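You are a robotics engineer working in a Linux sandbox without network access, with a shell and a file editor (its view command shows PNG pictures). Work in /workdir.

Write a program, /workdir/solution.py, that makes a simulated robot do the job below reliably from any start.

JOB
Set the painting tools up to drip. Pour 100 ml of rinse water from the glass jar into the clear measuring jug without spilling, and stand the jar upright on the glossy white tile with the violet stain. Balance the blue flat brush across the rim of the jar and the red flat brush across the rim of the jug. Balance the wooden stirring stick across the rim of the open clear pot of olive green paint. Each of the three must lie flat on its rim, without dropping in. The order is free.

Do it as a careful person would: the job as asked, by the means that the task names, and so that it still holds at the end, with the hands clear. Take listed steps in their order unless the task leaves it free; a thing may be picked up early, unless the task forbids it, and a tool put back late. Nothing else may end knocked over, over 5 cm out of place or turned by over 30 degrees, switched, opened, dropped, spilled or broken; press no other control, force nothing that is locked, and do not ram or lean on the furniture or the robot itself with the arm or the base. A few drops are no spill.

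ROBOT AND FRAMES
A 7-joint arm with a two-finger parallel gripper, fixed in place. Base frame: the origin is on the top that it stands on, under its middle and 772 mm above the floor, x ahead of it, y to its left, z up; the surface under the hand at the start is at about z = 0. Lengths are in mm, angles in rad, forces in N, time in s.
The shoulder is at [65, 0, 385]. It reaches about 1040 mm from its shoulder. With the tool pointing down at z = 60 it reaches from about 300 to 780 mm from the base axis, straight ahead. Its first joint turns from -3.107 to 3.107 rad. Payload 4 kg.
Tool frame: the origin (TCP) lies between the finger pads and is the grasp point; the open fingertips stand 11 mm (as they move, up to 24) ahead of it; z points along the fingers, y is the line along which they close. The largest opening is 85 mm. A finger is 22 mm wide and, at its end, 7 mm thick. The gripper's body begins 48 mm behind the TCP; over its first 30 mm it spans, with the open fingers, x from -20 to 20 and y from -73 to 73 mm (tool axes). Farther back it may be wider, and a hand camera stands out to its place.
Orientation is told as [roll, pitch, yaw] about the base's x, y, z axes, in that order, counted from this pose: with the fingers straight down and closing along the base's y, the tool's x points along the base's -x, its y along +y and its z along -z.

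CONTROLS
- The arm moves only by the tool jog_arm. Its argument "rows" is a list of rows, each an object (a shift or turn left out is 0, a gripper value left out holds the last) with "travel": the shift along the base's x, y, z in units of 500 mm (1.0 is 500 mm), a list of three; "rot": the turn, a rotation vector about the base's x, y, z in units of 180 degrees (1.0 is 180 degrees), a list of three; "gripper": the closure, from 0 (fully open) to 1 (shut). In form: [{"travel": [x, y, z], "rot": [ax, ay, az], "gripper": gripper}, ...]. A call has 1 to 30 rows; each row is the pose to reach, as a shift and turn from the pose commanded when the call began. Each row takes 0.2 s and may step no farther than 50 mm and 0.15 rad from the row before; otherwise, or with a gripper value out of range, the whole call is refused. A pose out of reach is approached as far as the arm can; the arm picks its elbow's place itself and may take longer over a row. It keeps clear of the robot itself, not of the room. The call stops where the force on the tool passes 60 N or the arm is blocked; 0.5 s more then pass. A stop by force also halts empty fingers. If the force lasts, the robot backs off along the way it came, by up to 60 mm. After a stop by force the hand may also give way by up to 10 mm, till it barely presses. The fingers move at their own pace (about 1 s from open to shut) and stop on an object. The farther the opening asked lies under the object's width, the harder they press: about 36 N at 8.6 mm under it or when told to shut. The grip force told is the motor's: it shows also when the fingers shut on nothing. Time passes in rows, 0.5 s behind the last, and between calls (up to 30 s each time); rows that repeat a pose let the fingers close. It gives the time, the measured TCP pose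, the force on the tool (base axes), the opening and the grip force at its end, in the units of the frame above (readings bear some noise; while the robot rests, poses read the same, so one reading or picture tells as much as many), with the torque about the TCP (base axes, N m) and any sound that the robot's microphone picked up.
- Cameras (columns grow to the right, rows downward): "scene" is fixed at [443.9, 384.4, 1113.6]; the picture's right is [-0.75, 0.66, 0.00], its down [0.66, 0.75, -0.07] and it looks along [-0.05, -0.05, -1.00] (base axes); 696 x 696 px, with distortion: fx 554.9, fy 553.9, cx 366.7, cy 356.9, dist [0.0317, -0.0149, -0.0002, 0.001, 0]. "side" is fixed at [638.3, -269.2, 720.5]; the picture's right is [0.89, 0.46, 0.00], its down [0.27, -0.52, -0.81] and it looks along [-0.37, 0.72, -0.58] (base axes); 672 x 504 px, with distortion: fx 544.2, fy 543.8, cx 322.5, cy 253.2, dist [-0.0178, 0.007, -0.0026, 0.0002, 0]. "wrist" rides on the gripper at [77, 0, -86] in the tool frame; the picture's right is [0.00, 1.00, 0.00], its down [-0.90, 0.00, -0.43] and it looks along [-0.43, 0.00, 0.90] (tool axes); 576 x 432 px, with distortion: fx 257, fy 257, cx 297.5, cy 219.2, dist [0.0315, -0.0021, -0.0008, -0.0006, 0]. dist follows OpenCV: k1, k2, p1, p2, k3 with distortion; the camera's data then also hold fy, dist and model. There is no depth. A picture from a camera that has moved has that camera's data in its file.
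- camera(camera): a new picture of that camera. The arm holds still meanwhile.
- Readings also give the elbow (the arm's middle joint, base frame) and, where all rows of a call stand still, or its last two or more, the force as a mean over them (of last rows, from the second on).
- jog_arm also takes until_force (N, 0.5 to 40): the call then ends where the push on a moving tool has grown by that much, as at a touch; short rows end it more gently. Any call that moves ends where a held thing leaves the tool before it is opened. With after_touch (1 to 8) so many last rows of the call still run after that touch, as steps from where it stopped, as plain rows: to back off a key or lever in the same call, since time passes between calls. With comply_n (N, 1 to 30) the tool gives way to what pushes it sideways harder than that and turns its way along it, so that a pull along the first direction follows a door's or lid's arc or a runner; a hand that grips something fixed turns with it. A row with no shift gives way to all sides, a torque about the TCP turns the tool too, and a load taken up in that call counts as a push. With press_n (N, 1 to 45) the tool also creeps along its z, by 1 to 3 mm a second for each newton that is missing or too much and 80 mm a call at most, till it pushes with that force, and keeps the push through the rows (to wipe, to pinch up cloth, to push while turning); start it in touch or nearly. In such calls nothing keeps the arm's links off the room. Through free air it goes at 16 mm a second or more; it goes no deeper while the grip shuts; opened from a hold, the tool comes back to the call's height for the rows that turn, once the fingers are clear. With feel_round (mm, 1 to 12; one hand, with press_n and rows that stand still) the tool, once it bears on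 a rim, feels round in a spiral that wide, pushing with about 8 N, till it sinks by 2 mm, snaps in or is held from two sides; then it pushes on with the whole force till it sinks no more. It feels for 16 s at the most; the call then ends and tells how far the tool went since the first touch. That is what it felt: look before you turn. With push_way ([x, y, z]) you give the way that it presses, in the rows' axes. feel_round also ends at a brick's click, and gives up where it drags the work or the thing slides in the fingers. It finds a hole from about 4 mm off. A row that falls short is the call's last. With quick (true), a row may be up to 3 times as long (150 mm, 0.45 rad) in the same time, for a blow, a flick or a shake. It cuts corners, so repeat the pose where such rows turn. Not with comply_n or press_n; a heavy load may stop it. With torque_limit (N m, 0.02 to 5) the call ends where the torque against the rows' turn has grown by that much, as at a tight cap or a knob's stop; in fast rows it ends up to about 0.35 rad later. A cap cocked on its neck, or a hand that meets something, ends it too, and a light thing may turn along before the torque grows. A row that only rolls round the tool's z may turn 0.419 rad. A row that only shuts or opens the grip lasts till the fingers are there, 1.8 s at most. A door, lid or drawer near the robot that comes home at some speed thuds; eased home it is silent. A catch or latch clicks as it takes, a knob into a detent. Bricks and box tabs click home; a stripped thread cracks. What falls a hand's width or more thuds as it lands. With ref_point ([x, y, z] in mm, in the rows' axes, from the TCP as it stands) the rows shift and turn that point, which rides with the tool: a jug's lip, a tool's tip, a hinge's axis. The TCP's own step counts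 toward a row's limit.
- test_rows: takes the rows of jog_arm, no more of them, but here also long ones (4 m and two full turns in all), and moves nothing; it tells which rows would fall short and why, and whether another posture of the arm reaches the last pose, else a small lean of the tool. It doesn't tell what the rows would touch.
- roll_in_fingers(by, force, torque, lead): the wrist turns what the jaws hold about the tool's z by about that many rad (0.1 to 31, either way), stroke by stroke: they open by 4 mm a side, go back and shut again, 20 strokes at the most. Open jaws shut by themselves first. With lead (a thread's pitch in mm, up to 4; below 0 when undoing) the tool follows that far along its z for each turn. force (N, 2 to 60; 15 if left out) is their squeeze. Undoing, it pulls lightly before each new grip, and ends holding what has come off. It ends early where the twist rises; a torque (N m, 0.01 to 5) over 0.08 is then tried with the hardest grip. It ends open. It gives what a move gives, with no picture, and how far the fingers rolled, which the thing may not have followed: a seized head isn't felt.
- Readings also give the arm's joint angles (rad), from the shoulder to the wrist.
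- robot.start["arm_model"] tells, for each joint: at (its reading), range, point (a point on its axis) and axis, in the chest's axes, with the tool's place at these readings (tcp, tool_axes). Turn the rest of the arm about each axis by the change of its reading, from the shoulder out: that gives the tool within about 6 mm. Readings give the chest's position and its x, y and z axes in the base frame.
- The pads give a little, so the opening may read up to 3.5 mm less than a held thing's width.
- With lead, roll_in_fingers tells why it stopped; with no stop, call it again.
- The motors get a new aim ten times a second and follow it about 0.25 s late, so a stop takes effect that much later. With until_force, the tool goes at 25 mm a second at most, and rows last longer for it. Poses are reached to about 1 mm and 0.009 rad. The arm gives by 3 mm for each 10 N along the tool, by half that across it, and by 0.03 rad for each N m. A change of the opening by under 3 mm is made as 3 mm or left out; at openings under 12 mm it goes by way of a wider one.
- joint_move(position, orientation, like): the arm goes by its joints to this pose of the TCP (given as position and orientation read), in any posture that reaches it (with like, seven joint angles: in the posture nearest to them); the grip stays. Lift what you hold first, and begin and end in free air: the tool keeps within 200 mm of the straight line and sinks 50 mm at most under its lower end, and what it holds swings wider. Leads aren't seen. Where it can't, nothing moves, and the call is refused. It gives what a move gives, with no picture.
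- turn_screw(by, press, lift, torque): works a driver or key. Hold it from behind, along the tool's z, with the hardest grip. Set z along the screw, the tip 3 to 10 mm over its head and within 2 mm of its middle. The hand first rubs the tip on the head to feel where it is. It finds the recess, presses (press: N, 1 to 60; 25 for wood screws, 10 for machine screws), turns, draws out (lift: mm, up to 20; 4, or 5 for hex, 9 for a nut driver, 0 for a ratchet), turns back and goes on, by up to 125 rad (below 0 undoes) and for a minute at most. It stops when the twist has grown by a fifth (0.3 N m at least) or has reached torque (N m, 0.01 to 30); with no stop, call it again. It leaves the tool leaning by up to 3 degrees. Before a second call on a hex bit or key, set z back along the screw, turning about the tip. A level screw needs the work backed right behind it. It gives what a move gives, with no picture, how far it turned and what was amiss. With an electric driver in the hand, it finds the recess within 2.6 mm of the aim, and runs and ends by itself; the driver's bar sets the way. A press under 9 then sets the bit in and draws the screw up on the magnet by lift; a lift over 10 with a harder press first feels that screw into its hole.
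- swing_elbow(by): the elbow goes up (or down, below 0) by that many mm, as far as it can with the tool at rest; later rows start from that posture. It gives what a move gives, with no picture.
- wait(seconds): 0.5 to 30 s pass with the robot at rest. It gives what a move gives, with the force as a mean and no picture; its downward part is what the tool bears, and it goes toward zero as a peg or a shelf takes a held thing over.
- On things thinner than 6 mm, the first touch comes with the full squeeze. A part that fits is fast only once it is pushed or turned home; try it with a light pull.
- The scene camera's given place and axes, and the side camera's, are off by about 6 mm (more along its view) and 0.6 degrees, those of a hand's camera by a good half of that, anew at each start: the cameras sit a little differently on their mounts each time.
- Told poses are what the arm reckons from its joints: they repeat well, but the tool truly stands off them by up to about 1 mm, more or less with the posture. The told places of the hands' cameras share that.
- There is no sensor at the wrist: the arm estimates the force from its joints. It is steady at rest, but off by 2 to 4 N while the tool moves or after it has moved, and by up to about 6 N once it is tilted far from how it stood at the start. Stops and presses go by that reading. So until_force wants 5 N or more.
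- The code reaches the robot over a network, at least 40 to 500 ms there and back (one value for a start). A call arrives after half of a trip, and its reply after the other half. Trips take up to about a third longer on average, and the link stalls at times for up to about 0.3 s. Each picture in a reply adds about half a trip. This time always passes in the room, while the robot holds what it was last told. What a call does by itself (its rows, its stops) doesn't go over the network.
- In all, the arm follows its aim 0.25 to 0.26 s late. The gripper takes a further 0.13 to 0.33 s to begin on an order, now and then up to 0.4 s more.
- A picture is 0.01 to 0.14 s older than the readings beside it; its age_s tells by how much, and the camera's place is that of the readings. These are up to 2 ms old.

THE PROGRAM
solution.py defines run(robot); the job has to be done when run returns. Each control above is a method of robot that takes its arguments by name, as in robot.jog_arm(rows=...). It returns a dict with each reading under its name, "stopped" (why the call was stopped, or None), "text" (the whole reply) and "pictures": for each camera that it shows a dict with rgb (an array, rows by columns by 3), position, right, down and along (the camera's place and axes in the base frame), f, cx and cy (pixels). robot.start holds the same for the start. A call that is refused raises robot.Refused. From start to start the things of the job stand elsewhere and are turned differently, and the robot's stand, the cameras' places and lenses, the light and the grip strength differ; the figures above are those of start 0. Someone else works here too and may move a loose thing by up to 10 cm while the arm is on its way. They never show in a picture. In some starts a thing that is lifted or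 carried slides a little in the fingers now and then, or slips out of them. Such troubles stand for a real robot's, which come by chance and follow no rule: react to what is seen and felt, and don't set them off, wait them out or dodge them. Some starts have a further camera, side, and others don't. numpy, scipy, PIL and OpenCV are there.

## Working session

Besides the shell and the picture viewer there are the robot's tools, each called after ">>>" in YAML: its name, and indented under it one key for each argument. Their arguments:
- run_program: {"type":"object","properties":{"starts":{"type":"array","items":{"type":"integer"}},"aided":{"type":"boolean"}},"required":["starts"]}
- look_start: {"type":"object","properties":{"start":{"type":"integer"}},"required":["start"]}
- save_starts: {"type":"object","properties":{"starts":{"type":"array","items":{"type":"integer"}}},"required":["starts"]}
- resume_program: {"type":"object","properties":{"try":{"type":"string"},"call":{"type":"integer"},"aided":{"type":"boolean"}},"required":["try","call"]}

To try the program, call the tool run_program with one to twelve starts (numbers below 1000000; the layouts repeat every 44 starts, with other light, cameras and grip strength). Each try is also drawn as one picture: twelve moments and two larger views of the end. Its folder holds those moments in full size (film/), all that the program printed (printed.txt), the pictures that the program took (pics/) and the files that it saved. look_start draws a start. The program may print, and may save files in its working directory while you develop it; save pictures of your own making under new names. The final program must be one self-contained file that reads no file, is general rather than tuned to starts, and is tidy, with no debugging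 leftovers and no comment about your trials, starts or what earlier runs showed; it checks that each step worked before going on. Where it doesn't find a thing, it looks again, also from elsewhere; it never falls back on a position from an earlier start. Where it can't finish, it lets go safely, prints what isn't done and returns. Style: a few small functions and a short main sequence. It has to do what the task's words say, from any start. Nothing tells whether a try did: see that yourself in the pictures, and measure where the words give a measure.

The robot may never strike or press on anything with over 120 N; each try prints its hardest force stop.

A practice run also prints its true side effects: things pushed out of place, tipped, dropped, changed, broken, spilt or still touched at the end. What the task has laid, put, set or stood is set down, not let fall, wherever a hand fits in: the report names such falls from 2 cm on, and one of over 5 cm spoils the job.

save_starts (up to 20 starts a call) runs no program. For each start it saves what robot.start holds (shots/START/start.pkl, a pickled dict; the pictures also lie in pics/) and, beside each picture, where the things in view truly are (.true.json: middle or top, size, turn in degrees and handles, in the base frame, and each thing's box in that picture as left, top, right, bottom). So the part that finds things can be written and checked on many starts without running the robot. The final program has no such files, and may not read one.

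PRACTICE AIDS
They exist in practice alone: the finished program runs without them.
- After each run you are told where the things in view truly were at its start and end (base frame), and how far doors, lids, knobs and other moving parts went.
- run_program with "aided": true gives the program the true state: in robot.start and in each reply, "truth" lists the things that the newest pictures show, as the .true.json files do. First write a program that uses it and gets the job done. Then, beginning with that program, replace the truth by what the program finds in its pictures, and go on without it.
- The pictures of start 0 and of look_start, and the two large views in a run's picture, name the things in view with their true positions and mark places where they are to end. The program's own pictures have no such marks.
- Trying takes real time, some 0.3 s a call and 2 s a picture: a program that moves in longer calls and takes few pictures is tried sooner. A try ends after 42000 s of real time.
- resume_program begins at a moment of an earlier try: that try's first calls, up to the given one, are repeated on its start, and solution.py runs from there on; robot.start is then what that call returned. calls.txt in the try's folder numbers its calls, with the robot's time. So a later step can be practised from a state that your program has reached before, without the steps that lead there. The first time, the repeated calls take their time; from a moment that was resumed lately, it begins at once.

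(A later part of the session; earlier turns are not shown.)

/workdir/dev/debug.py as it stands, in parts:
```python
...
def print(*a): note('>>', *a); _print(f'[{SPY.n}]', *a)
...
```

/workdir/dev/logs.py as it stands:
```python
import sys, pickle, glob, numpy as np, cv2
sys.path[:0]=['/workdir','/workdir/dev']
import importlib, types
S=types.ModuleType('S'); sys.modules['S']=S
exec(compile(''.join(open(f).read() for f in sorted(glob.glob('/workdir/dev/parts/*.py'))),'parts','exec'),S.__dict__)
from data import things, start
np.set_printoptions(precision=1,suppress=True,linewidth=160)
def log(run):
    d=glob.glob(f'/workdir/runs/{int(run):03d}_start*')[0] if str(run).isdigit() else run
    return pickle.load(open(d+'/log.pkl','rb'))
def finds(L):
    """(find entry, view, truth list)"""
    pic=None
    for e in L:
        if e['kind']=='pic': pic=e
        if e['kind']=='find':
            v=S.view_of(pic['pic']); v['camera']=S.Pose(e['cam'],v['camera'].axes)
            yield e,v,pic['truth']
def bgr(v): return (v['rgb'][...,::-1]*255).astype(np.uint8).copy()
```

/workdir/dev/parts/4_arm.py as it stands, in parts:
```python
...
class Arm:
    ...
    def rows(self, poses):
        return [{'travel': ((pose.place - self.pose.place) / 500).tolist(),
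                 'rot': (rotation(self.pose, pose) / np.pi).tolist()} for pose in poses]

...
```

```bash
cd /workdir; for s in 0 1 3 7 20 22 33 34; do echo "== $s"; grep -E "gauge|pour_once|has_slid|approach jug|close jar|>> pour" runs/013_start$s/trace.txt | head -24 | sed -E 's/ grip \[/ [/; s/az-?[0-9]+ pitch[0-9]+ roll-?[0-9]+ exact//' | cut -c1-150; done
```

```text
== 0
[53 141s] close jar gap 77.2 [-4.  0. 72.] az0 pitch35 roll0 q[ 0.   1.3 -0.4  1.4 -0.5  1.1  2.4]
[55 143s] gauge water 226.5 [-3.9  0.  72.2]  pitch 35.00 roll 0.13 skew [1.4 0.1 2. ]
[58 148s] gauge water 220.6 [-5.2  0.2 72.3]  pitch 36.83 roll 0.14 skew [1.4 0.1 2. ]
    right_jar(arm); gauge(bench); gauge(bench)
== 1
[80 179s] close jar gap 79.6 [-4.  0. 72.] az0 pitch35 roll0 q[ 1.9  1.3  0.7  1.8  1.5  0.3 -3. ]
[82 181s] gauge water 218.3 [-4.1 -0.9 71.9]  pitch 35.11 roll 0.16 skew [-0.6  0.3 -0.9]
[85 186s] gauge water 217.1 [-4.1 -1.  72.3]  pitch 35.06 roll 0.20 skew [-0.6  0.3 -0.9]
[96 200s] approach jug -> [541.  800.4 235. ] az69 pitch36 roll-35 q[ 0.7  1.3 -0.7  0.7  0.4  0.3 -0.5]
[96 200s] has_slid True
[96 200s] pour_once amount 98.8 water 217.1 end 71.2
[99 206s] gauge water 217.2 [-5.3 -0.7 72.2]  pitch 35.46 roll 0.18 skew [-0.6  0.3 -0.9]
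[110 220s] approach jug -> [530.9 802.6 235.3] az69 pitch37 roll-34 q[ 0.8  1.3 -0.7  0.7  0.3  0.3 -0.5]
[110 220s] has_slid False
[111 226s] pour_once amount 98.9 water 217.2 end 71.2
[114 231s] gauge water 132.8 [-4.5 -0.9 72.2]  pitch 34.32 roll 0.29 skew [-0.6  0.3 -0.9]
[125 243s] approach jug -> [530.9 803.7 236. ] az56 pitch44 roll-30 q[ 0.8  1.3 -0.5  0.5  0.   0.6 -0.7]
[125 243s] has_slid False
[126 248s] pour_once amount 14.5 water 132.8 end 70.0
[129 253s] gauge water 122.8 [-4.3 -0.7 71.8]  pitch 34.15 roll 0.31 skew [-0.6  0.3 -0.9]
>> poured 96 ml
[458 688s] approach jug -> [544.8 775.5 174.3] az57 pitch49 roll-10 q[ 1.   1.3  0.1  0.5 -0.1  0.6 -0.3]
== 3
[73 140s] close jar gap 77.2 [-4.  0. 72.] az0 pitch35 roll0 q[ 1.2  1.5  0.2  0.7  0.5  1.6 -2.3]
[75 142s] gauge water 226.9 [-4.5  1.6 71.5]  pitch 35.22 roll -0.17 skew [1.3 0.  1.9]
[78 146s] gauge water 225.7 [-5.1  1.6 71.6]  pitch 36.09 roll -0.62 skew [1.3 0.  1.9]
[101 172s] approach jug -> [336.3 302.6 237.5] az-44 pitch71 roll-1 q[ 0.9  0.5 -0.   1.9  0.2  0.8 -1.9]
[101 172s] has_slid False
[102 178s] pour_once amount 98.8 water 225.7 end 69.8
[105 182s] gauge water 144.0 [-5.   1.5 72. ]  pitch 36.74 roll -0.45 skew [1.3 0.  1.9]
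[138 246s] approach jug -> [336.4 302.3 237.8] az-44 pitch70 roll-1 q[ 0.3  0.6 -0.7  1.9  0.4  0.8 -2. ]
[138 246s] has_slid False
[139 251s] pour_once amount 17.1 water 144.0 end 68.7
[142 255s] gauge water 139.2 [-4.8  1.3 72.1]  pitch 36.06 roll -0.25 skew [1.3 0.  1.9]
[153 267s] approach jug -> [336.4 302.  237.8] az-44 pitch70 roll-1 q[ 0.3  0.6 -0.7  1.9  0.4  0.8 -1.9]
[153 267s] has_slid False
[154 272s] pour_once amount 12.3 water 139.2 end 68.6
[157 276s] gauge water 128.6 [-5.1  1.5 72.3]  pitch 37.28 roll -0.22 skew [1.3 0.  1.9]
>> poured 98 ml
[324 475s] approach jug -> [362.7 273.4 174.5] az179 pitch70 roll-20 q[ 0.5  0.7 -0.2  1.7 -0.1  1.1  1. ]
== 7
[73 168s] close jar gap 79.6 [-4.  0. 72.] az0 pitch35 roll0 q[ 0.7  1.2 -0.1  1.6  1.  -0.7 -0.3]
[75 170s] gauge water 218.4 [-3.9 -0.  70.8]  pitch 34.88 roll -0.13 skew [-0.1  0.1 -0.2]
[78 175s] gauge water 217.8 [-3.8 -0.  71.2]  pitch 34.77 roll -0.22 skew [-0.1  0.1 -0.2]
[101 203s] approach jug -> [625.9 656.4 235.7] az65 pitch54 roll24 q[ 1.1  1.2  0.8  0.7  2.1 -0.9 -1.7]
[101 203s] has_slid False
[102 209s] pour_once amount 99.4 water 217.8 end 71.2
[105 213s] gauge water 136.2 [-3.8 -0.1 70.7]  pitch 34.19 roll -0.12 skew [-0.1  0.1 -0.2]
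[116 226s] approach jug -> [626.1 657.4 235.4] az67 pitch53 roll24 q[ 1.2  1.2  0.9  0.7  2.3 -0.8 -1.8]
[116 226s] has_slid False
[117 232s] pour_once amount 17.8 water 136.2 end 70.1
[120 236s] gauge water 128.3 [-3.6  0.3 71. ]  pitch 34.10 roll -0.15 skew [-0.1  0.1 -0.2]
[131 248s] approach jug -> [625.7 657.5 235.4] az67 pitch53 roll24 q[ 1.2  1.2  0.9  0.7  2.3 -0.8 -1.8]
[131 248s] has_slid True
[131 248s] pour_once amount 9.8 water 128.3 end 69.8
[134 255s] gauge water 128.5 [-3.8 -0.  70.9]  pitch 34.17 roll -0.24 skew [-0.1  0.1 -0.2]
[145 268s] approach jug -> [626.  657.4 235.5] az67 pitch53 roll24 q[ 1.2  1.2  0.9  0.7  2.4 -0.8 -1.8]
[145 268s] has_slid True
[145 268s] pour_once amount 10.1 water 128.5 end 69.8
[148 275s] gauge water 139.8 [-3.   0.3 73.6]  pitch 34.60 roll -0.09 skew [-0.1  0.1 -0.2]
[159 287s] approach jug -> [624.4 659.  237.3] az66 pitch53 roll24 q[ 1.2  1.2  0.8  0.7  2.4 -0.8 -1.8]
[159 287s] has_slid True
[159 287s] pour_once amount 21.3 water 139.8 end 70.2
>> pour: too little water has run out
[164 296s] gauge water 128.8 [-3.9  0.3 71. ]  pitch 34.21 roll -0.19 skew [-0.1  0.1 -0.2]
== 20
[75 189s] close jar gap 79.5 [-4.  0. 72.] az0 pitch35 roll0 q[-0.6  1.5 -1.   1.8 -0.2 -0.3  1.6]
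[77 191s] gauge water 225.1 [-4.4 -1.  71.6]  pitch 35.11 roll 0.07 skew [ 0.8 -0.2  1.2]
[80 197s] gauge water 223.3 [-4.3 -1.2 72. ]  pitch 35.10 roll -0.26 skew [ 0.8 -0.2  1.2]
>> pour: stopped in row 3: the arm was blocked; the commanded pose is now the measured one
[96 222s] gauge water 222.4 [-4.4 -1.4 72.2]  pitch 35.31 roll -0.06 skew [ 0.8 -0.2  1.2]
>> pour: stopped in row 3: the arm was blocked; the commanded pose is now the measured one
[113 250s] gauge water 221.4 [-3.4  0.  71.5]  pitch 35.51 roll -0.40 skew [ 0.8 -0.2  1.2]
>> pour: stopped in row 3: the arm was blocked; the commanded pose is now the measured one
== 22
[75 125s] close jar gap 79.5 [-4.  0. 72.] az0 pitch35 roll0 q[ 1.2  1.2  0.6  1.7 -0.2 -0.5 -0.6]
[77 127s] gauge water 217.9 [-3.6  2.6 70.8]  pitch 34.88 roll 0.07 skew [-0.1  0.6 -0.2]
[80 132s] gauge water 216.9 [-4.1  2.1 71.2]  pitch 34.93 roll 0.12 skew [-0.1  0.6 -0.2]
[111 178s] approach jug -> [412.6 307.9 236.5] az-37 pitch71 roll0 q[ 1.   0.6  0.2  1.7  0.   0.9 -1.4]
[111 178s] has_slid False
[112 184s] pour_once amount 99.0 water 216.9 end 71.3
[115 188s] gauge water 135.6 [-4.8  2.2 71.3]  pitch 34.50 roll -0.19 skew [-0.1  0.6 -0.2]
[146 232s] approach jug -> [412.3 308.2 237.1] az-38 pitch70 roll0 q[ 0.8  0.6  0.2  1.7 -0.2  0.9 -1.2]
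[146 232s] has_slid False
[147 238s] pour_once amount 17.7 water 135.6 end 70.2
[150 242s] gauge water 127.9 [-5.   2.2 71.3]  pitch 34.60 roll -0.16 skew [-0.1  0.6 -0.2]
[165 262s] approach jug -> [412.2 308.4 237.2] az-36 pitch70 roll-0 q[ 0.8  0.6  0.2  1.7 -0.2  0.9 -1.1]
[165 262s] has_slid False
[166 268s] pour_once amount 10.0 water 127.9 end 69.9
[169 272s] gauge water 126.9 [-4.6  2.  70.7]  pitch 34.08 roll -0.26 skew [-0.1  0.6 -0.2]
[184 292s] approach jug -> [412.  308.2 236.5] az-36 pitch69 roll-0 q[ 0.8  0.6  0.2  1.7 -0.2  0.9 -1.1]
[184 292s] has_slid False
[185 297s] pour_once amount 9.0 water 126.9 end 69.9
[188 301s] gauge water 122.3 [-4.9  2.2 70.9]  pitch 34.46 roll -0.25 skew [-0.1  0.6 -0.2]
>> poured 96 ml
[333 494s] approach jug -> [440.7 281.5 176.9] az126 pitch66 roll-20 q[ 0.1  0.8 -0.4  1.7 -0.2  0.9  0.9]
== 33
[73 146s] close jar gap 79.4 [-4.  0. 72.] az0 pitch35 roll0 q[ 1.3  1.4  0.2  1.   0.6  1.3 -2.3]
[75 149s] gauge water 234.1 [-4.   1.3 74.8]  pitch 34.88 roll 0.00 skew [-0.4  0.1 -0.6]
[78 153s] gauge water 238.9 [-1.9  0.  71.4]  pitch 29.87 roll 2.42 skew [-0.4  0.1 -0.6]
[105 186s] approach jug -> [369.  318.  235.6] az-50 pitch64 roll2 q[ 1.   0.6 -0.   1.7  0.3  1.  -2. ]
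[105 186s] has_slid False
[106 192s] pour_once amount 104.8 water 238.9 end 68.7
[109 195s] gauge water 188.8 [-3.7  1.7 72.9]  pitch 33.89 roll 0.47 skew [-0.4  0.1 -0.6]
[140 233s] approach jug -> [365.4 315.1 237.9] az-42 pitch67 roll3 q[ 0.8  0.5 -0.1  1.7  0.2  0.9 -1.6]
[140 233s] has_slid True
[140 233s] pour_once amount 54.7 water 188.8 end 68.7
[143 239s] gauge water 195.2 [-3.8  1.1 74.3]  pitch 34.38 roll 0.17 skew [-0.4  0.1 -0.6]
[182 290s] approach jug -> [361.8 309.7 239.1] az-19 pitch68 roll1 q[ 0.8  0.5 -0.1  1.9  0.3  0.8 -1.4]
[182 290s] has_slid True
[182 290s] pour_once amount 61.1 water 195.2 end 68.7
[185 297s] gauge water 180.1 [-3.8  0.9 71.3]  pitch 33.82 roll 0.09 skew [-0.4  0.1 -0.6]
>> pour: the jug is not found
[263 443s] gauge water 179.0 [-3.6  0.9 71. ]  pitch 33.85 roll 0.23 skew [-0.4  0.1 -0.6]
[282 471s] approach jug -> [360.2 310.1 236.3] az-18 pitch67 roll0 q[ 0.4  0.6 -0.6  1.8  0.6  0.9 -1.6]
[282 471s] has_slid False
[283 476s] pour_once amount 44.9 water 179.0 end 68.6
[286 480s] gauge water 151.6 [-3.6  0.8 71.2]  pitch 33.72 roll 0.22 skew [-0.4  0.1 -0.6]
[305 506s] approach jug -> [361.4 310.  236.4] az-18 pitch66 roll0 q[ 0.4  0.6 -0.6  1.8  0.5  0.9 -1.5]
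[305 506s] has_slid False
[306 511s] pour_once amount 17.5 water 151.6 end 67.7
== 34
[73 151s] close jar gap 79.5 [-4.  0. 72.] az0 pitch35 roll0 q[-0.4  1.5 -0.9  1.7 -0.4  0.1  2. ]
[75 153s] gauge water 218.5 [-4.9  1.7 71.4]  pitch 34.88 roll -0.20 skew [-0.7  0.6 -1. ]
[78 157s] gauge water 215.3 [-4.8  1.2 71.4]  pitch 35.24 roll 0.49 skew [-0.7  0.6 -1. ]
[89 170s] approach jug -> [297.8 213.9 237.1] az156 pitch69 roll-9 q[ 0.1  0.5 -0.6  2.   0.2  0.9  1.5]
[89 170s] has_slid False
[90 176s] pour_once amount 96.8 water 215.3 end 71.2
[93 180s] gauge water 134.0 [-4.   1.1 71.5]  pitch 33.90 roll -0.05 skew [-0.7  0.6 -1. ]
[126 247s] approach jug -> [268.9 253.  236.8] az-46 pitch69 roll0 q[ 0.7  0.3 -0.2  2.1  0.1  0.7 -1.7]
[126 247s] has_slid True
[126 247s] pour_once amount 15.5 water 134.0 end 70.0
[129 253s] gauge water 144.1 [-5.1  1.  74.1]  pitch 33.94 roll -0.32 skew [-0.7  0.6 -1. ]
[140 264s] approach jug -> [269.2 252.6 239.5] az-43 pitch69 roll-0 q[ 0.7  0.3 -0.2  2.1  0.1  0.7 -1.7]
[140 264s] has_slid True
[140 264s] pour_once amount 25.6 water 144.1 end 70.3
[143 270s] gauge water 144.2 [-5.1  1.2 74.2]  pitch 33.95 roll -0.42 skew [-0.7  0.6 -1. ]
[154 281s] approach jug -> [266.3 248.7 239.4] az-60 pitch67 roll8 q[ 0.8  0.4 -0.1  2.   0.1  0.9 -1.6]
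[154 281s] has_slid True
[154 281s] pour_once amount 25.7 water 144.2 end 70.3
[157 287s] gauge water 144.0 [-5.   1.4 73.9]  pitch 34.02 roll -0.39 skew [-0.7  0.6 -1. ]
[168 298s] approach jug -> [266.4 248.9 239. ] az-60 pitch67 roll8 q[ 0.8  0.4 -0.1  2.   0.   0.9 -1.5]
[168 298s] has_slid True
[168 298s] pour_once amount 25.5 water 144.0 end 70.3
>> pour: too little water has run out
[173 306s] gauge water 143.8 [-4.9  1.2 74.1]  pitch 33.99 roll -0.39 skew [-0.7  0.6 -1. ]
```

```bash
cd /workdir && cat > dev/calls.py <<'EOF'
import sys; sys.path.insert(0,'/workdir/dev')
from logs import *
r,s,a,b=map(int,sys.argv[1:5])
for e in log(f'/workdir/runs/{r:03d}_start{s}'):
    if e['kind'] in('jog_arm','joint_move') and a<=e['n']<=b:
        r=e['r']; rows=e['kw'].get('rows',[{}])
        print(e['n'],e['kind'][:3],len(rows),'d',np.array(rows[-1].get('travel',[0,0,0]))*500,'rot',np.array(rows[-1].get('rot',[0,0,0]))*180,'at',r['position'],np.degrees(r['orientation']).round(0),'F',r['contact_force'],'q',np.array(r['joint angles']).round(1),'el',np.array(r['elbow']).round(0),str(r['stopped'])[:40] if r['stopped'] else '', 'OOR' if 'out of reach' in r['text'] else '')
EOF
python dev/calls.py 13 20 78 94; echo; python dev/calls.py 13 22 189 200; echo;  python dev/calls.py 13 34 304 314; echo; python dev/calls.py 13 0 59 64; echo; python dev/calls.py 13 1 86 112; sed -n 88,93p runs/013_start20/calls.txt
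```

```text
78 jog 5 d [  0.   0. 178.] rot [0. 0. 0.] at [666.4, 195.2, 250.0] [   0.   55. -132.] F [2.5, -0.7, -0.4] q [-0.6  1.  -1.   1.9 -0.4 -0.1  1.4] el [ 351. -205.  609.]  
83 jog 7 d [ 211.1 -152.7    0. ] rot [-13.6  14.7 -10.3] at [877.5, 42.8, 250.7] [   0.   35. -142.] F [0.6, -0.6, -0.5] q [-0.1  1.1 -0.2  0.7 -0.3  0.9  0.9] el [430. -60. 576.]  
88 jog 5 d [105.1  56.8   3.7] rot [-22.3 -19.6   5.1] at [981.8, 99.1, 244.4] [  34.   30. -118.] F [0.1, 0.3, -1.5] q [ 0.1  1.3  0.1  0.5 -0.1  0.6  0.9] el [459.  39. 514.]  
89 jog 3 d [ -0.1   0.4 -19.3] rot [-9.9 -1.3  0. ] at [980.1, 99.5, 218.3] [  40.   21. -116.] F [0.5, 0.9, -3.1] q [ 0.2  1.3  0.2  0.5 -0.   0.6  0.8] el [457.  73. 505.]  
92 jog 3 d [ 0.1 -0.4 19.3] rot [ 9.9  1.3 -0. ] at [977.2, 99.0, 215.8] [  32.   29. -119.] F [1.6, -0.4, -0.3] q [ 0.1  1.3  0.1  0.5 -0.1  0.7  0.9] el [463.  37. 501.] stopped in row 3: the arm was blocked; t 
94 jog 6 d [ 0.   0.  34.2] rot [35.   2.4 -0. ] at [976.0, 98.5, 243.4] [  -1.   54. -142.] F [2.9, -0.2, -1.4] q [-0.1  1.4 -0.4  0.4 -0.4  0.8  1.1] el [468. -63. 466.]  

191 jog 15 d [246.6 200.3   0. ] rot [-1.  22.6 76.3] at [658.5, 509.2, 250.2] [  -0.   35. -140.] F [-1.4, 1.7, -4.0] q [ 0.5  0.9 -0.4  1.1  0.5  0.5 -0.4] el [351. 168. 639.]  
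196 jog 8 d [ 138.6  121.6 -111.1] rot [ 13.5 -15.5   0.3] at [783.2, 620.4, 80.1] [  -1.   52. -140.] F [0.5, 1.2, -1.5] q [ 0.7  1.6 -0.3  0.4  0.5  0.3 -0.3] el [398. 250. 391.] stopped in row 8: the arm was blocked; t 
198 jog 5 d [  0.    0.  169.9] rot [ 2.  -2.7 -0. ] at [757.8, 601.3, 96.0] [  -1.   46. -140.] F [1.2, 2.5, 2.8] q [ 0.6  1.4 -0.3  0.6  0.5  0.3 -0.3] el [398. 243. 444.] stopped in row 5: the arm was blocked; t 

306 jog 20 d [380.6 243.6   0. ] rot [ 0.  23.7 81.9] at [652.0, 495.2, 249.3] [  -0.   35. -140.] F [-0.5, -0.8, -2.9] q [ 0.5  0.9 -0.4  1.2  0.6  0.5 -0.4] el [353. 154. 645.]  
311 jog 9 d [ 149.1  126.1 -111. ] rot [ 14.4 -16.1   0.6] at [787.0, 611.7, 81.7] [  -2.   53. -141.] F [-1.7, 0.3, -1.9] q [ 0.6  1.5 -0.3  0.5  0.6  0.2 -0.3] el [406. 240. 398.] stopped in row 9: the arm was blocked; t 
313 jog 5 d [  0.    0.  168.3] rot [ 2.2 -3.1  0. ] at [761.4, 593.8, 96.5] [  -2.   48. -141.] F [-1.6, -0.6, -1.1] q [ 0.6  1.4 -0.3  0.7  0.6  0.3 -0.3] el [404. 233. 449.] stopped in row 5: the arm was blocked; t 

60 jog 21 d [ 37.4 -97.3 -11.9] rot [-42.6   5.7 -98.5] at [458.1, 236.7, 238.1] [   0.   17. -149.] F [1.1, 0.9, -4.8] q [ 0.9  0.4  0.4  2.  -0.4  0.4  0.4] el [177. 129. 768.]  
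61 jog 3 d [ 0.7  0.4 -2.3] rot [-5.1  8.6 -0. ] at [458.8, 238.2, 235.7] [   0.    7. -149.] F [-0.4, 0.6, -4.3] q [ 0.9  0.5  0.5  1.9 -0.4  0.7  0.3] el [197. 157. 750.]  
63 jog 18 d [-0.7 -0.4  2.3] rot [ 5.1 -8.6  0. ] at [457.9, 237.0, 237.9] [   0.   17. -149.] F [0.9, 0.2, -3.9] q [ 0.9  0.4  0.5  2.  -0.5  0.5  0.4] el [175. 134. 767.]  
64 jog 6 d [ 0.   0.  11.9] rot [ 18.3 -30.8  -0. ] at [458.4, 237.4, 249.1] [   0.   49. -149.] F [2.4, 2.0, -3.5] q [-0.   0.6 -0.8  2.5 -0.5 -0.8  0.6] el [294. -14. 734.]  OOR

88 jog 8 d [ 44.3 260.6   0. ] rot [-6.3 19.1 18.7] at [443.4, 731.8, 251.3] [   0.   35. -152.] F [-0.9, 0.3, -1.9] q [ 1.2  1.1 -0.1  0.6  0.6  1.  -1. ] el [201. 353. 565.]  
93 jog 6 d [96.8 69.   2. ] rot [33.7 11.6  8.2] at [541.3, 801.0, 257.4] [ -44.   35. -170.] F [-1.5, 0.3, -0.9] q [ 0.8  1.3 -0.5  0.7  0.4  0.4 -0.6] el [337. 286. 520.]  
94 jog 3 d [  0.2  -0.1 -20. ] rot [ 5.3  8.5 -0. ] at [540.4, 800.0, 230.7] [ -51.   28. -174.] F [-1.4, -0.1, -1.6] q [ 0.7  1.3 -0.7  0.7  0.4  0.3 -0.5] el [368. 268. 487.]  
97 jog 7 d [ 0.  0. 18.] rot [-24.7 -39.   -0. ] at [540.6, 797.5, 231.1] [   1.   54. -137.] F [-1.1, -1.2, -1.2] q [ 1.1  1.2  0.1  0.7  0.7  0.4 -0.9] el [230. 361. 518.]  
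102 jog 4 d [-96.  -68.8   0. ] rot [-11.3  16.5 -14.6] at [445.6, 730.6, 248.7] [   0.   35. -152.] F [-0.9, 0.1, -1.5] q [ 1.2  1.1 -0.   0.7  0.5  1.  -1. ] el [195. 354. 567.]  
107 jog 6 d [85.8 71.1  2.3] rot [33.1 12.2  8.3] at [529.8, 803.3, 252.3] [ -43.   34. -169.] F [-2.5, 1.4, -3.0] q [ 0.8  1.2 -0.5  0.7  0.3  0.4 -0.6] el [329. 293. 524.]  
108 jog 3 d [  0.2  -0.1 -19.9] rot [ 5.3  8.5 -0. ] at [530.2, 802.8, 234.0] [ -51.   27. -173.] F [-0.5, -0.3, -4.0] q [ 0.8  1.3 -0.7  0.7  0.3  0.3 -0.5] el [361. 273. 495.]  
111 jog 18 d [-0.2  0.1  2.9] rot [-5.3 -8.5  0. ] at [530.6, 802.3, 237.2] [ -43.   34. -169.] F [-2.7, 0.1, -0.9] q [ 0.8  1.3 -0.5  0.7  0.3  0.3 -0.6] el [330. 294. 519.]  
112 jog 6 d [ 0.   0.  14.7] rot [-19.1 -30.8   0. ] at [531.5, 802.3, 250.2] [  -0.   54. -138.] F [-0.2, 0.8, 0.2] q [ 1.2  1.2  0.1  0.7  0.6  0.5 -0.9] el [216. 364. 527.]  
88 208.7 s jog_arm
89 210.2 s jog_arm
90 211.6 s wait
91 211.9 s camera
92 215.8 s jog_arm
93 217.2 s wait
```

View /workdir/runs/013_start20/film.png

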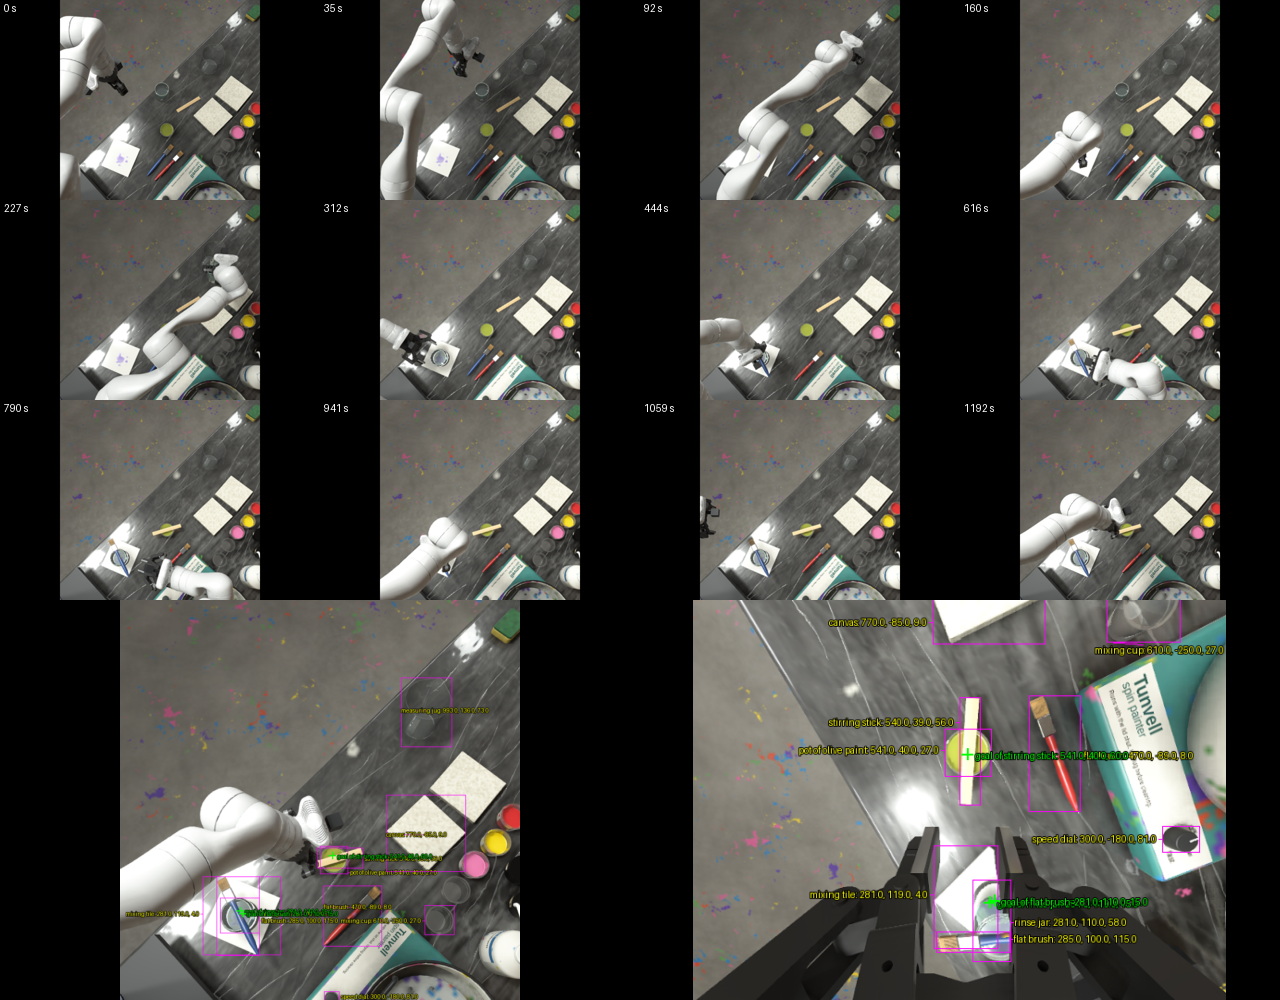

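```bash
cd /workdir; cat dev/build.sh; cat dev/parts/1_head.py dev/parts/2_geometry.py
```

```text
#!/bin/sh
# build.sh [extra files...]: the parts, then the development files named
cd /workdir; cat dev/parts/*.py "$@" > solution.py; python -m pyflakes solution.py 2>/dev/null; python -c "import solution" && wc -l solution.py
"""Pours 100 ml from the jar into the jug, stands the jar on the tile, and lays the two
brushes and the stick across their rims. Lengths are in mm, volumes in ml."""
from contextlib import suppress
from dataclasses import dataclass
from itertools import cycle, islice, product

import cv2
import numpy as np
from scipy.ndimage import map_coordinates
from scipy.optimize import brentq, minimize
from scipy.spatial.transform import Rotation

AMOUNT = 100
UP = np.array([0., 0., 1.])
DEGREE = np.pi / 180
TRAVEL_HEIGHT, CARRY_HEIGHT = 310, 250
JAR_PITCH, ROD_OPENING = 35 * DEGREE, 30

# The things, each in its own frame: the origin under its middle, x toward the jug's spout or a brush's head.
TOP = {'jar': 100, 'jug': 145, 'pot': 54, 'tile': 8, 'stick': 3, 'blue': 16, 'red': 16}
BULK = {'jar': [(0, 0, 40)], 'jug': [(0, 0, 59), (-90, 62, 12)], 'pot': [(0, 0, 34)], 'tile': [(0, 0, 90)],
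        'stick': [(-70, 70, 9)], 'blue': [(-90, 90, 10)], 'red': [(-90, 90, 10)]}
SEAT = {'stick': 0, 'blue': 12, 'red': 5}  # the place on each rod that is to lie over the middle of its vessel
JAR_BORE, JAR_MOUTH, JAR_RIM, JAR_DEPTH = 37., 33.5, 37.2, 94.


class Trouble(Exception):
    """A step has not worked."""


# ---------------------------------------------------------------- geometry and reach

@dataclass
class Pose:
    place: np.ndarray
    axes: np.ndarray

    def __matmul__(self, other):
        return Pose(self.points(other.place), self.axes @ other.axes)

    def points(self, local):
        return np.asarray(local, float) @ self.axes.T + self.place

    def inverse(self):
        return Pose(-self.place @ self.axes, self.axes.T)

    def moved(self, shift):
        return Pose(self.place + shift, self.axes)

    def back(self, distance):
        return self.moved(-distance * self.axes[:, 2])

    @property
    def heading(self):
        return np.arctan2(self.axes[1, 0], self.axes[0, 0])


def turn(vector):
    return Rotation.from_rotvec(vector).as_matrix()


def level(heading):
    return np.array([np.cos(heading), np.sin(heading), 0. * heading])


def upright(place, heading=0.):
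    return Pose(np.array(place, float), turn(heading * UP))


def tool_axes(heading, pitch):
    """Fingers toward the heading and pitched down from the level, the camera on top."""
    ahead = np.cos(pitch) * level(heading) - np.sin(pitch) * UP
    top = np.sin(pitch) * level(heading) + np.cos(pitch) * UP
    return np.column_stack([top, np.cross(ahead, top), ahead])


def ramp(values, low, high):
    return np.clip((values - low) / (high - low), 0, 1)


SHOULDER = np.array([60., 0., 385.])
UPPER_ARM, FOREARM, WRIST_TO_TOOL = 420.8, 314.3, 309.5
JOINT_LIMITS = np.array([3.05, 2.2, 3.05, 2.53, 2.2, 2.04, 3.05])
STAND = [(15, -30, 15, 110, 105, 100), (110, -125, 110, 205, 10, 100), (-80, 205, 110, 205, 10, 100),
         (-80, -125, 110, -125, 10, 100), (60, 0, 60, 0, 70, 460), (-52, 167, -52, 167, 45, 2000)]


def bearing(place):
    return np.arctan2(place[1] - SHOULDER[1], place[0] - SHOULDER[0])


def apart(one, other):
    return np.hypot(*(one.place - other.place)[:2])


def rotation(start, end):
    return Rotation.from_matrix(end.axes @ start.axes.T).as_rotvec()


def angle(one, other):
    return np.linalg.norm(rotation(one, other))


def line(start, end, step=40., swing=.12, count=1):
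    """Poses on the straight way from one pose to another."""
    shift, vector = end.place - start.place, rotation(start, end)
    count = int(np.ceil(max(count, np.linalg.norm(shift) / step, np.linalg.norm(vector) / swing)))
    return [Pose(start.place + share * shift, turn(share * vector) @ start.axes)
            for share in np.arange(1, count + 1) / count]


def arc(start, end, step=40., swing=.12):
    """Poses on a way on which the wrist goes round the shoulder, not past it."""
    wrists = [pose.back(WRIST_TO_TOOL).place for pose in (start, end)]
    radii, bearings = np.transpose([(np.hypot(*(wrist - SHOULDER)[:2]), bearing(wrist)) for wrist in wrists])
    poses = []
    for share, pose in zip(np.linspace(0, 1, 61), [start] + line(start, end, count=60)):
        wrist = SHOULDER + np.interp(share, [0, 1], radii) * level(np.interp(share, [0, 1], bearings))
        poses.append(pose.moved((wrist - pose.back(WRIST_TO_TOOL).place) * [1, 1, 0]))
    stride = max(np.linalg.norm(np.diff([pose.place for pose in poses], axis=0), axis=1).max() / step,
                 angle(start, end) / 60 / swing, 1 / 60)
    return poses[:0:-int(1 / stride)][::-1]


def posture(pose):
    """How hard a pose is for the arm (infinite if out of reach), and the best joint angles for it."""
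    reach = pose.back(WRIST_TO_TOOL).place - SHOULDER
    span = np.linalg.norm(reach)
    if span > 727 or np.hypot(*reach[:2]) < 230:
        return np.inf, None
    ahead, side = reach / span, level(bearing(reach + SHOULDER) + np.pi / 2)
    swivel = np.linspace(-1, 1, 21)[:, None]
    along = (UPPER_ARM ** 2 - FOREARM ** 2 + span ** 2) / (2 * span)
    elbow = along * ahead + np.sqrt(UPPER_ARM ** 2 - along ** 2) * (
        np.cos(swivel) * np.cross(ahead, side) + np.sin(swivel) * side)
    upper, fore = elbow / UPPER_ARM, (reach - elbow) / FOREARM
    hinge = np.cross(upper, fore)
    hinge /= np.linalg.norm(hinge, axis=1, keepdims=True)
    upper_axes, fore_axes = (np.stack([np.cross(hinge, link), hinge, link], -1) for link in (upper, fore))
    angles = np.column_stack([euler(upper_axes), np.arccos((upper * fore).sum(1)),
                              euler(fore_axes.transpose(0, 2, 1) @ (pose.axes * [-1, -1, 1]))]) * [1, 1, -1, 1, -1, 1, -1]
    angles = np.vstack([angles, angles * [1, 1, 1, 1, 1, -1, 1] + np.pi * np.array([0, 0, 0, 0, 1, 0, 1])])
    angles = (angles + np.pi) % (2 * np.pi) - np.pi
    slack = JOINT_LIMITS - abs(angles)
    strain = (np.tile(swivel[:, 0], 2) ** 2 + (ramp(slack, .6, 0) ** 2).sum(1) + .03 * (angles[:, [4, 6]] ** 2).sum(1)
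              + ramp(span, 700, 727) + np.where(slack.min(1) < .1, np.inf, 0))
    return strain.min(), angles[strain.argmin()]


def euler(axes):
    """The turns about z, y and z that make up each of these orientations."""
    return np.column_stack([np.arctan2(axes[:, 1, 2], axes[:, 0, 2]), np.arccos(np.clip(axes[:, 2, 2], -1, 1)),
                            np.arctan2(axes[:, 2, 1], -axes[:, 2, 0])])


def overhead(pose, height):
    """The pose raised to a height, and drawn back as far as the reach asks for."""
    if pose.place[2] > height - 1:
        return pose
    forward, raised = pose.axes[:, 2] * [1, 1, 0], pose.moved((height - pose.place[2]) * UP)
    return min((raised.moved(-back * forward) for back in (0, 40, 80, 160, 240)), key=lambda p: posture(p)[0] > 3)


def hand_balls(opening):
    """Balls (x, y, z, radius) in the tool frame that cover the hand."""
    half = opening / 2
    tip = [(x, half + 3, z, 5) for x in (-7, 0, 7) for z in (9, 19)]
    side = np.array(tip + [(0, half + 6, -10, 13), (0, half + 19, -30, 14), (0, half / 2 + 36, -48, 14),
                           (0, half / 5 + 52, -70, 14), (58, 28, -156, 28)])
    middle = [(0, 0, -80, 33), (0, 0, -125, 42), (0, 0, -180, 42), (0, 0, -240, 45), (0, 0, -310, 55),
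              (-42, 0, -103, 24), (84, 0, -100, 22)]
    return np.vstack([side, side * [1, -1, 1, 1], middle])


def held_balls(name, grip):
    """Balls in the tool frame that cover the hand and the thing that it holds with this grip."""
    if name == 'jar':
        opening, middles = 80, [31 * level(a) + z * UP for a in np.arange(12) * np.pi / 6 for z in (9, 50, 91)]
    else:
        opening, middles = ROD_OPENING, [(x, 0, 9) for x in np.linspace(*BULK[name][0][:2], 11)]
    return np.vstack([hand_balls(opening), np.column_stack([grip.inverse().points(middles), [10] * len(middles)])])


def clearance(pose, balls, obstacles):
    """The least gap between the balls and obstacles, which are upright slabs (x0, y0, x1, y1, radius, top)."""
    middles = pose.points(balls[:, :3])[:, None]
    start, run = obstacles[:, :2], obstacles[:, 2:4] - obstacles[:, :2]
    offset = middles[..., :2] - start
    share = np.clip((offset * run).sum(-1) / ((run * run).sum(-1) + 1e-9), 0, 1)
    beside = np.linalg.norm(offset - share[..., None] * run, axis=-1) - obstacles[:, 4]
    return (np.hypot(np.maximum(beside, 0), np.maximum(middles[..., 2] - obstacles[:, 5], 0)) - balls[:, 3:]).min()


def effort(way, balls, obstacles):
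    """The cost of going through some poses: strain on the arm and nearness to obstacles."""
    strain = max(posture(pose)[0] for pose in way)
    if strain == np.inf:
        return strain
    steps = way[:1] + [pose for start, end in zip(way, way[1:]) for pose in line(start, end, 30, .3)]
    gap = min(clearance(pose, balls, obstacles) for pose in steps)
    return strain + 4 * ramp(gap, 25, 0) ** 2 - 5 * min(gap, 0) if gap > -3 else np.inf


def ranked(options):
    """The feasible ones of some (cost, plan) pairs, the cheapest first."""
    return [plan for cost, plan in sorted(options, key=lambda option: option[0]) if cost < np.inf]
```

```bash
cd /workdir; cat dev/parts/3_vision.py
```

```text
# ---------------------------------------------------------------- pictures

def view_of(picture, shift=0.):
    """A picture without its colour cast, from 0 to 1, with its camera's place corrected by a shift."""
    rgb = picture['rgb'].astype(np.float32) + 1
    cast = rgb / rgb.mean(2, keepdims=True)
    cast = np.median(cast[abs(cast - 1).max(2) < .2], 0)
    camera = Pose(np.add(picture['position'], shift), np.transpose([picture[k] for k in ('right', 'down', 'along')]))
    return dict(picture, camera=camera, rgb=np.minimum(rgb * cast.max() / cast / 256, 1))


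def project(view, points):
    """The columns and rows at which points are seen."""
    rays = view['camera'].inverse().points(points)
    x, y = np.moveaxis(np.clip(rays[..., :2] / np.maximum(rays[..., 2:], 1), -2, 2), -1, 0)
    k1, k2, p1, p2, k3 = view['dist']
    r2 = x * x + y * y
    gain = 1 + r2 * (k1 + r2 * (k2 + r2 * k3))
    column = view['cx'] + view['f'] * (x * gain + 2 * p1 * x * y + p2 * (r2 + 2 * x * x))
    row = view['cy'] + view['fy'] * (y * gain + 2 * p2 * x * y + p1 * (r2 + 2 * y * y))
    return np.stack([column, row], -1).astype(np.float32)


def square(half, step):
    """A level grid of points round the origin."""
    ticks = step * np.arange(-(half // step), half // step + 1.)
    return np.stack(np.meshgrid(ticks, ticks, 0., indexing='ij'), -1)[:, :, 0]


def detect(view, cue, grid):
    """How strongly a cue shows at each point of a grid; nothing where it is out of sight."""
    pixels = project(view, grid)
    found = cue(cv2.remap(view['rgb'], pixels, None, cv2.INTER_LINEAR, borderMode=cv2.BORDER_REPLICATE))
    found[((pixels < 0) | (pixels > view['rgb'].shape[1::-1])).any(-1)] = 0
    return found


def tint(hue, spread, palest, deepest=1.):
    def cue(rgb):
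        h, s, v = cv2.split(cv2.cvtColor(rgb, cv2.COLOR_RGB2HSV))
        return (ramp(abs((h - hue + 180) % 360 - 180), spread, spread / 2) * ramp(s, palest / 2, palest)
                * ramp(s, deepest * 1.3, deepest) * ramp(v, .1, .25))
    return cue


def white(rgb):
    return ramp(rgb.min(2), .3, .9)


def violet(rgb):
    """Even a trace of violet on a white ground, which is all that overexposure leaves."""
    red, green, blue = cv2.split(cv2.GaussianBlur(rgb, (0, 0), 1))
    return ramp(np.minimum(red, blue) - green, .004, .025) * ramp(cv2.blur(rgb.min(2), (35, 35)), .55, .75)


def edges(rgb):
    """Edge directions as vectors of twice their angle, alike for faint and strong edges."""
    along_x, along_y = np.gradient(cv2.GaussianBlur(np.log(rgb.mean(2) + .05), (0, 0), .8))
    return doubled(along_x, along_y) / (cv2.GaussianBlur(along_x ** 2 + along_y ** 2, (0, 0), 1) + .008 ** 2)[..., None]


def doubled(x, y):
    return np.dstack([x * x - y * y, 2 * x * y])


def disc(radius):
    return lambda x, y: np.hypot(x, y) - radius


def box(start, end, half_width):
    return lambda x, y: np.maximum(np.maximum(start - x, x - end), abs(y) - half_width)


def jug_rim(x, y):
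    return np.hypot(x, y) - 57.5 - 13.5 * np.exp(-(np.arctan2(y, x) / .33) ** 2)


# For each thing: the turn in degrees after which it looks the same, the score that counts as seen,
# and its parts as (height, cue, signed distance from the part's outline, weight).
BRISTLES = (6, tint(35, 16, .3), box(70, 97, 11), .3)
SQUARE, SLAT = box(-75, 75, 75), box(-75, 75, 9)
LOOKS = {
    'jar': (0, .5, [(100, edges, disc(35.3), .7), (100, tint(175, 50, .08, .3), disc(37), .3)]),
    'jug': (360, .4, [(145, edges, jug_rim, .55), (3, edges, disc(48), .3), (137, edges, box(-91, -50, 10), .15)]),
    'pot': (0, .4, [(46, tint(71, 11, .25), disc(33), 1)]),
    'tile': (90, .25, [(8, white, SQUARE, .25), (8, edges, SQUARE, .35), (8, violet, disc(15), .4)]),
    'stain': (0, .15, [(8, violet, disc(15), 1)]),
    'stick': (180, .42, [(3, tint(45, 40, .1, .45), SLAT, .35), (3, white, SLAT, .3), (3, edges, SLAT, .35)]),
    'blue': (360, .5, [(8, tint(223, 24, .35), box(-93, 40, 6.5), .7), BRISTLES]),
    'red': (360, .5, [(8, tint(0, 24, .4), box(-93, 40, 6.5), .7), BRISTLES]),
}
TEMPLATE_HALF = 110


def template(cue, outline, heading, step):
    x, y, _ = np.moveaxis(square(TEMPLATE_HALF, step) @ turn(heading * UP), -1, 0)
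    distance = outline(x, y)
    if cue is edges:
        band = np.exp(-(distance / 2.5) ** 2)[..., None]
        return np.float32(band * doubled(*np.gradient(distance, step)) / band.sum())
    inside = ramp(distance, step / 2, -step / 2)
    around = (distance < 10) - inside
    return np.float32(inside / inside.sum() - around / around.sum())


def sightings(name, view, near, reach, step=1, swing=180, swing_step=8):
    """Yields (score, pose) of the best matches of a thing within reach of a pose and at its height."""
    period, _, parts = LOOKS[name]
    count = min(swing, period / 2) // swing_step
    grid = near.place + square(reach + TEMPLATE_HALF, step)
    maps = [np.float32(detect(view, cue, grid + height * UP)) for height, cue, _, _ in parts]
    best, headings = -np.inf, 0.
    for heading in near.heading + DEGREE * swing_step * np.arange(-count, count + 1):
        score = sum(weight * cv2.matchTemplate(found, template(cue, outline, heading, step), cv2.TM_CCORR)
                    for found, (_, cue, outline, weight) in zip(maps, parts))
        best, headings = np.maximum(best, score), np.where(score > best, heading, headings)
    places = near.place + square(reach, step)
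    while True:
        peak = np.unravel_index(best.argmax(), best.shape)
        yield best[peak], upright(places[peak], headings[peak])
        best[np.linalg.norm(places - places[peak], axis=-1) < 80] = -1


def find(name, view, near, reach, share=1.):
    """The pose of a thing in a picture that shows at least this share of it, or None."""
    _, rough = next(sightings(name, view, near, reach))
    score, pose = next(sightings(name, view, rough, 12, swing=6, swing_step=1))
    return pose if score > share * LOOKS[name][1] else None


def ring(radius, count=90):
    return radius * level(np.arange(count) * 2 * np.pi / count).T


def fit_ring(view, shade, steps, guess, rise, axes):
    """The middle of the circle, within `rise` above and below a guess, where a shade changes most.
    Steps holds a (radius, rating of the shade's fall from inside to outside) for each edge."""
    half = np.linalg.norm(guess - view['camera'].place) / view['f']

    def shades(middles, radius):
        pixels = project(view, middles[..., None, :] + ring(radius) @ axes.T)
        return map_coordinates(shade, [pixels[..., 1], pixels[..., 0]], order=1, mode='nearest')

    def score(middles):
        return np.mean([np.tanh(rating(shades(middles, radius - half) - shades(middles, radius + half))).mean(-1)
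                        for radius, rating in steps], 0)

    tries = np.vstack([guess + square(8, 1).reshape(-1, 3) + z * UP for z in np.arange(-rise, rise + 1, 1.5)])
    start = tries[score(tries).argmax()]
    fit = minimize(lambda middle: -score(middle), start, method='Nelder-Mead',
                   options={'initial_simplex': start + np.eye(4, 3), 'xatol': .01})
    if -fit.fun < .3:
        raise Trouble('the rim of the jar or the edge of its water cannot be seen')
    return fit.x


def jar_rim(view, jar):
    """The middle of the rim of the jar, whose pose is roughly known."""
    shade = np.log(cv2.GaussianBlur(view['rgb'], (0, 0), .6).mean(2) + .04) / .35
    return fit_ring(view, shade, [(JAR_RIM, np.abs), (JAR_MOUTH, np.negative)], jar.points(TOP['jar'] * UP), 9, jar.axes)


def water_surface(view, rim):
    """The middle of the water's surface, which is greener and bluer than the bare wall above it."""
    red, green, blue = cv2.split(cv2.GaussianBlur(view['rgb'], (0, 0), .8) + .04)
    return fit_ring(view, np.log((green + blue) / red) / .06, [(JAR_BORE, np.positive)], rim - 57 * UP, 33, np.eye(3))


def clutter(view, near):
    """Obstacles for the teal spin painter, as far as it is seen round a place."""
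    grid = near * [1, 1, 0] + 25 * UP + square(150, 3)
    teal = cv2.medianBlur(np.uint8(detect(view, tint(175, 30, .4), grid) > .5), 3)
    return [(x, y, x, y, 2, 72) for x, y, _ in grid[::2, ::2][teal[::2, ::2] > 0]]
```

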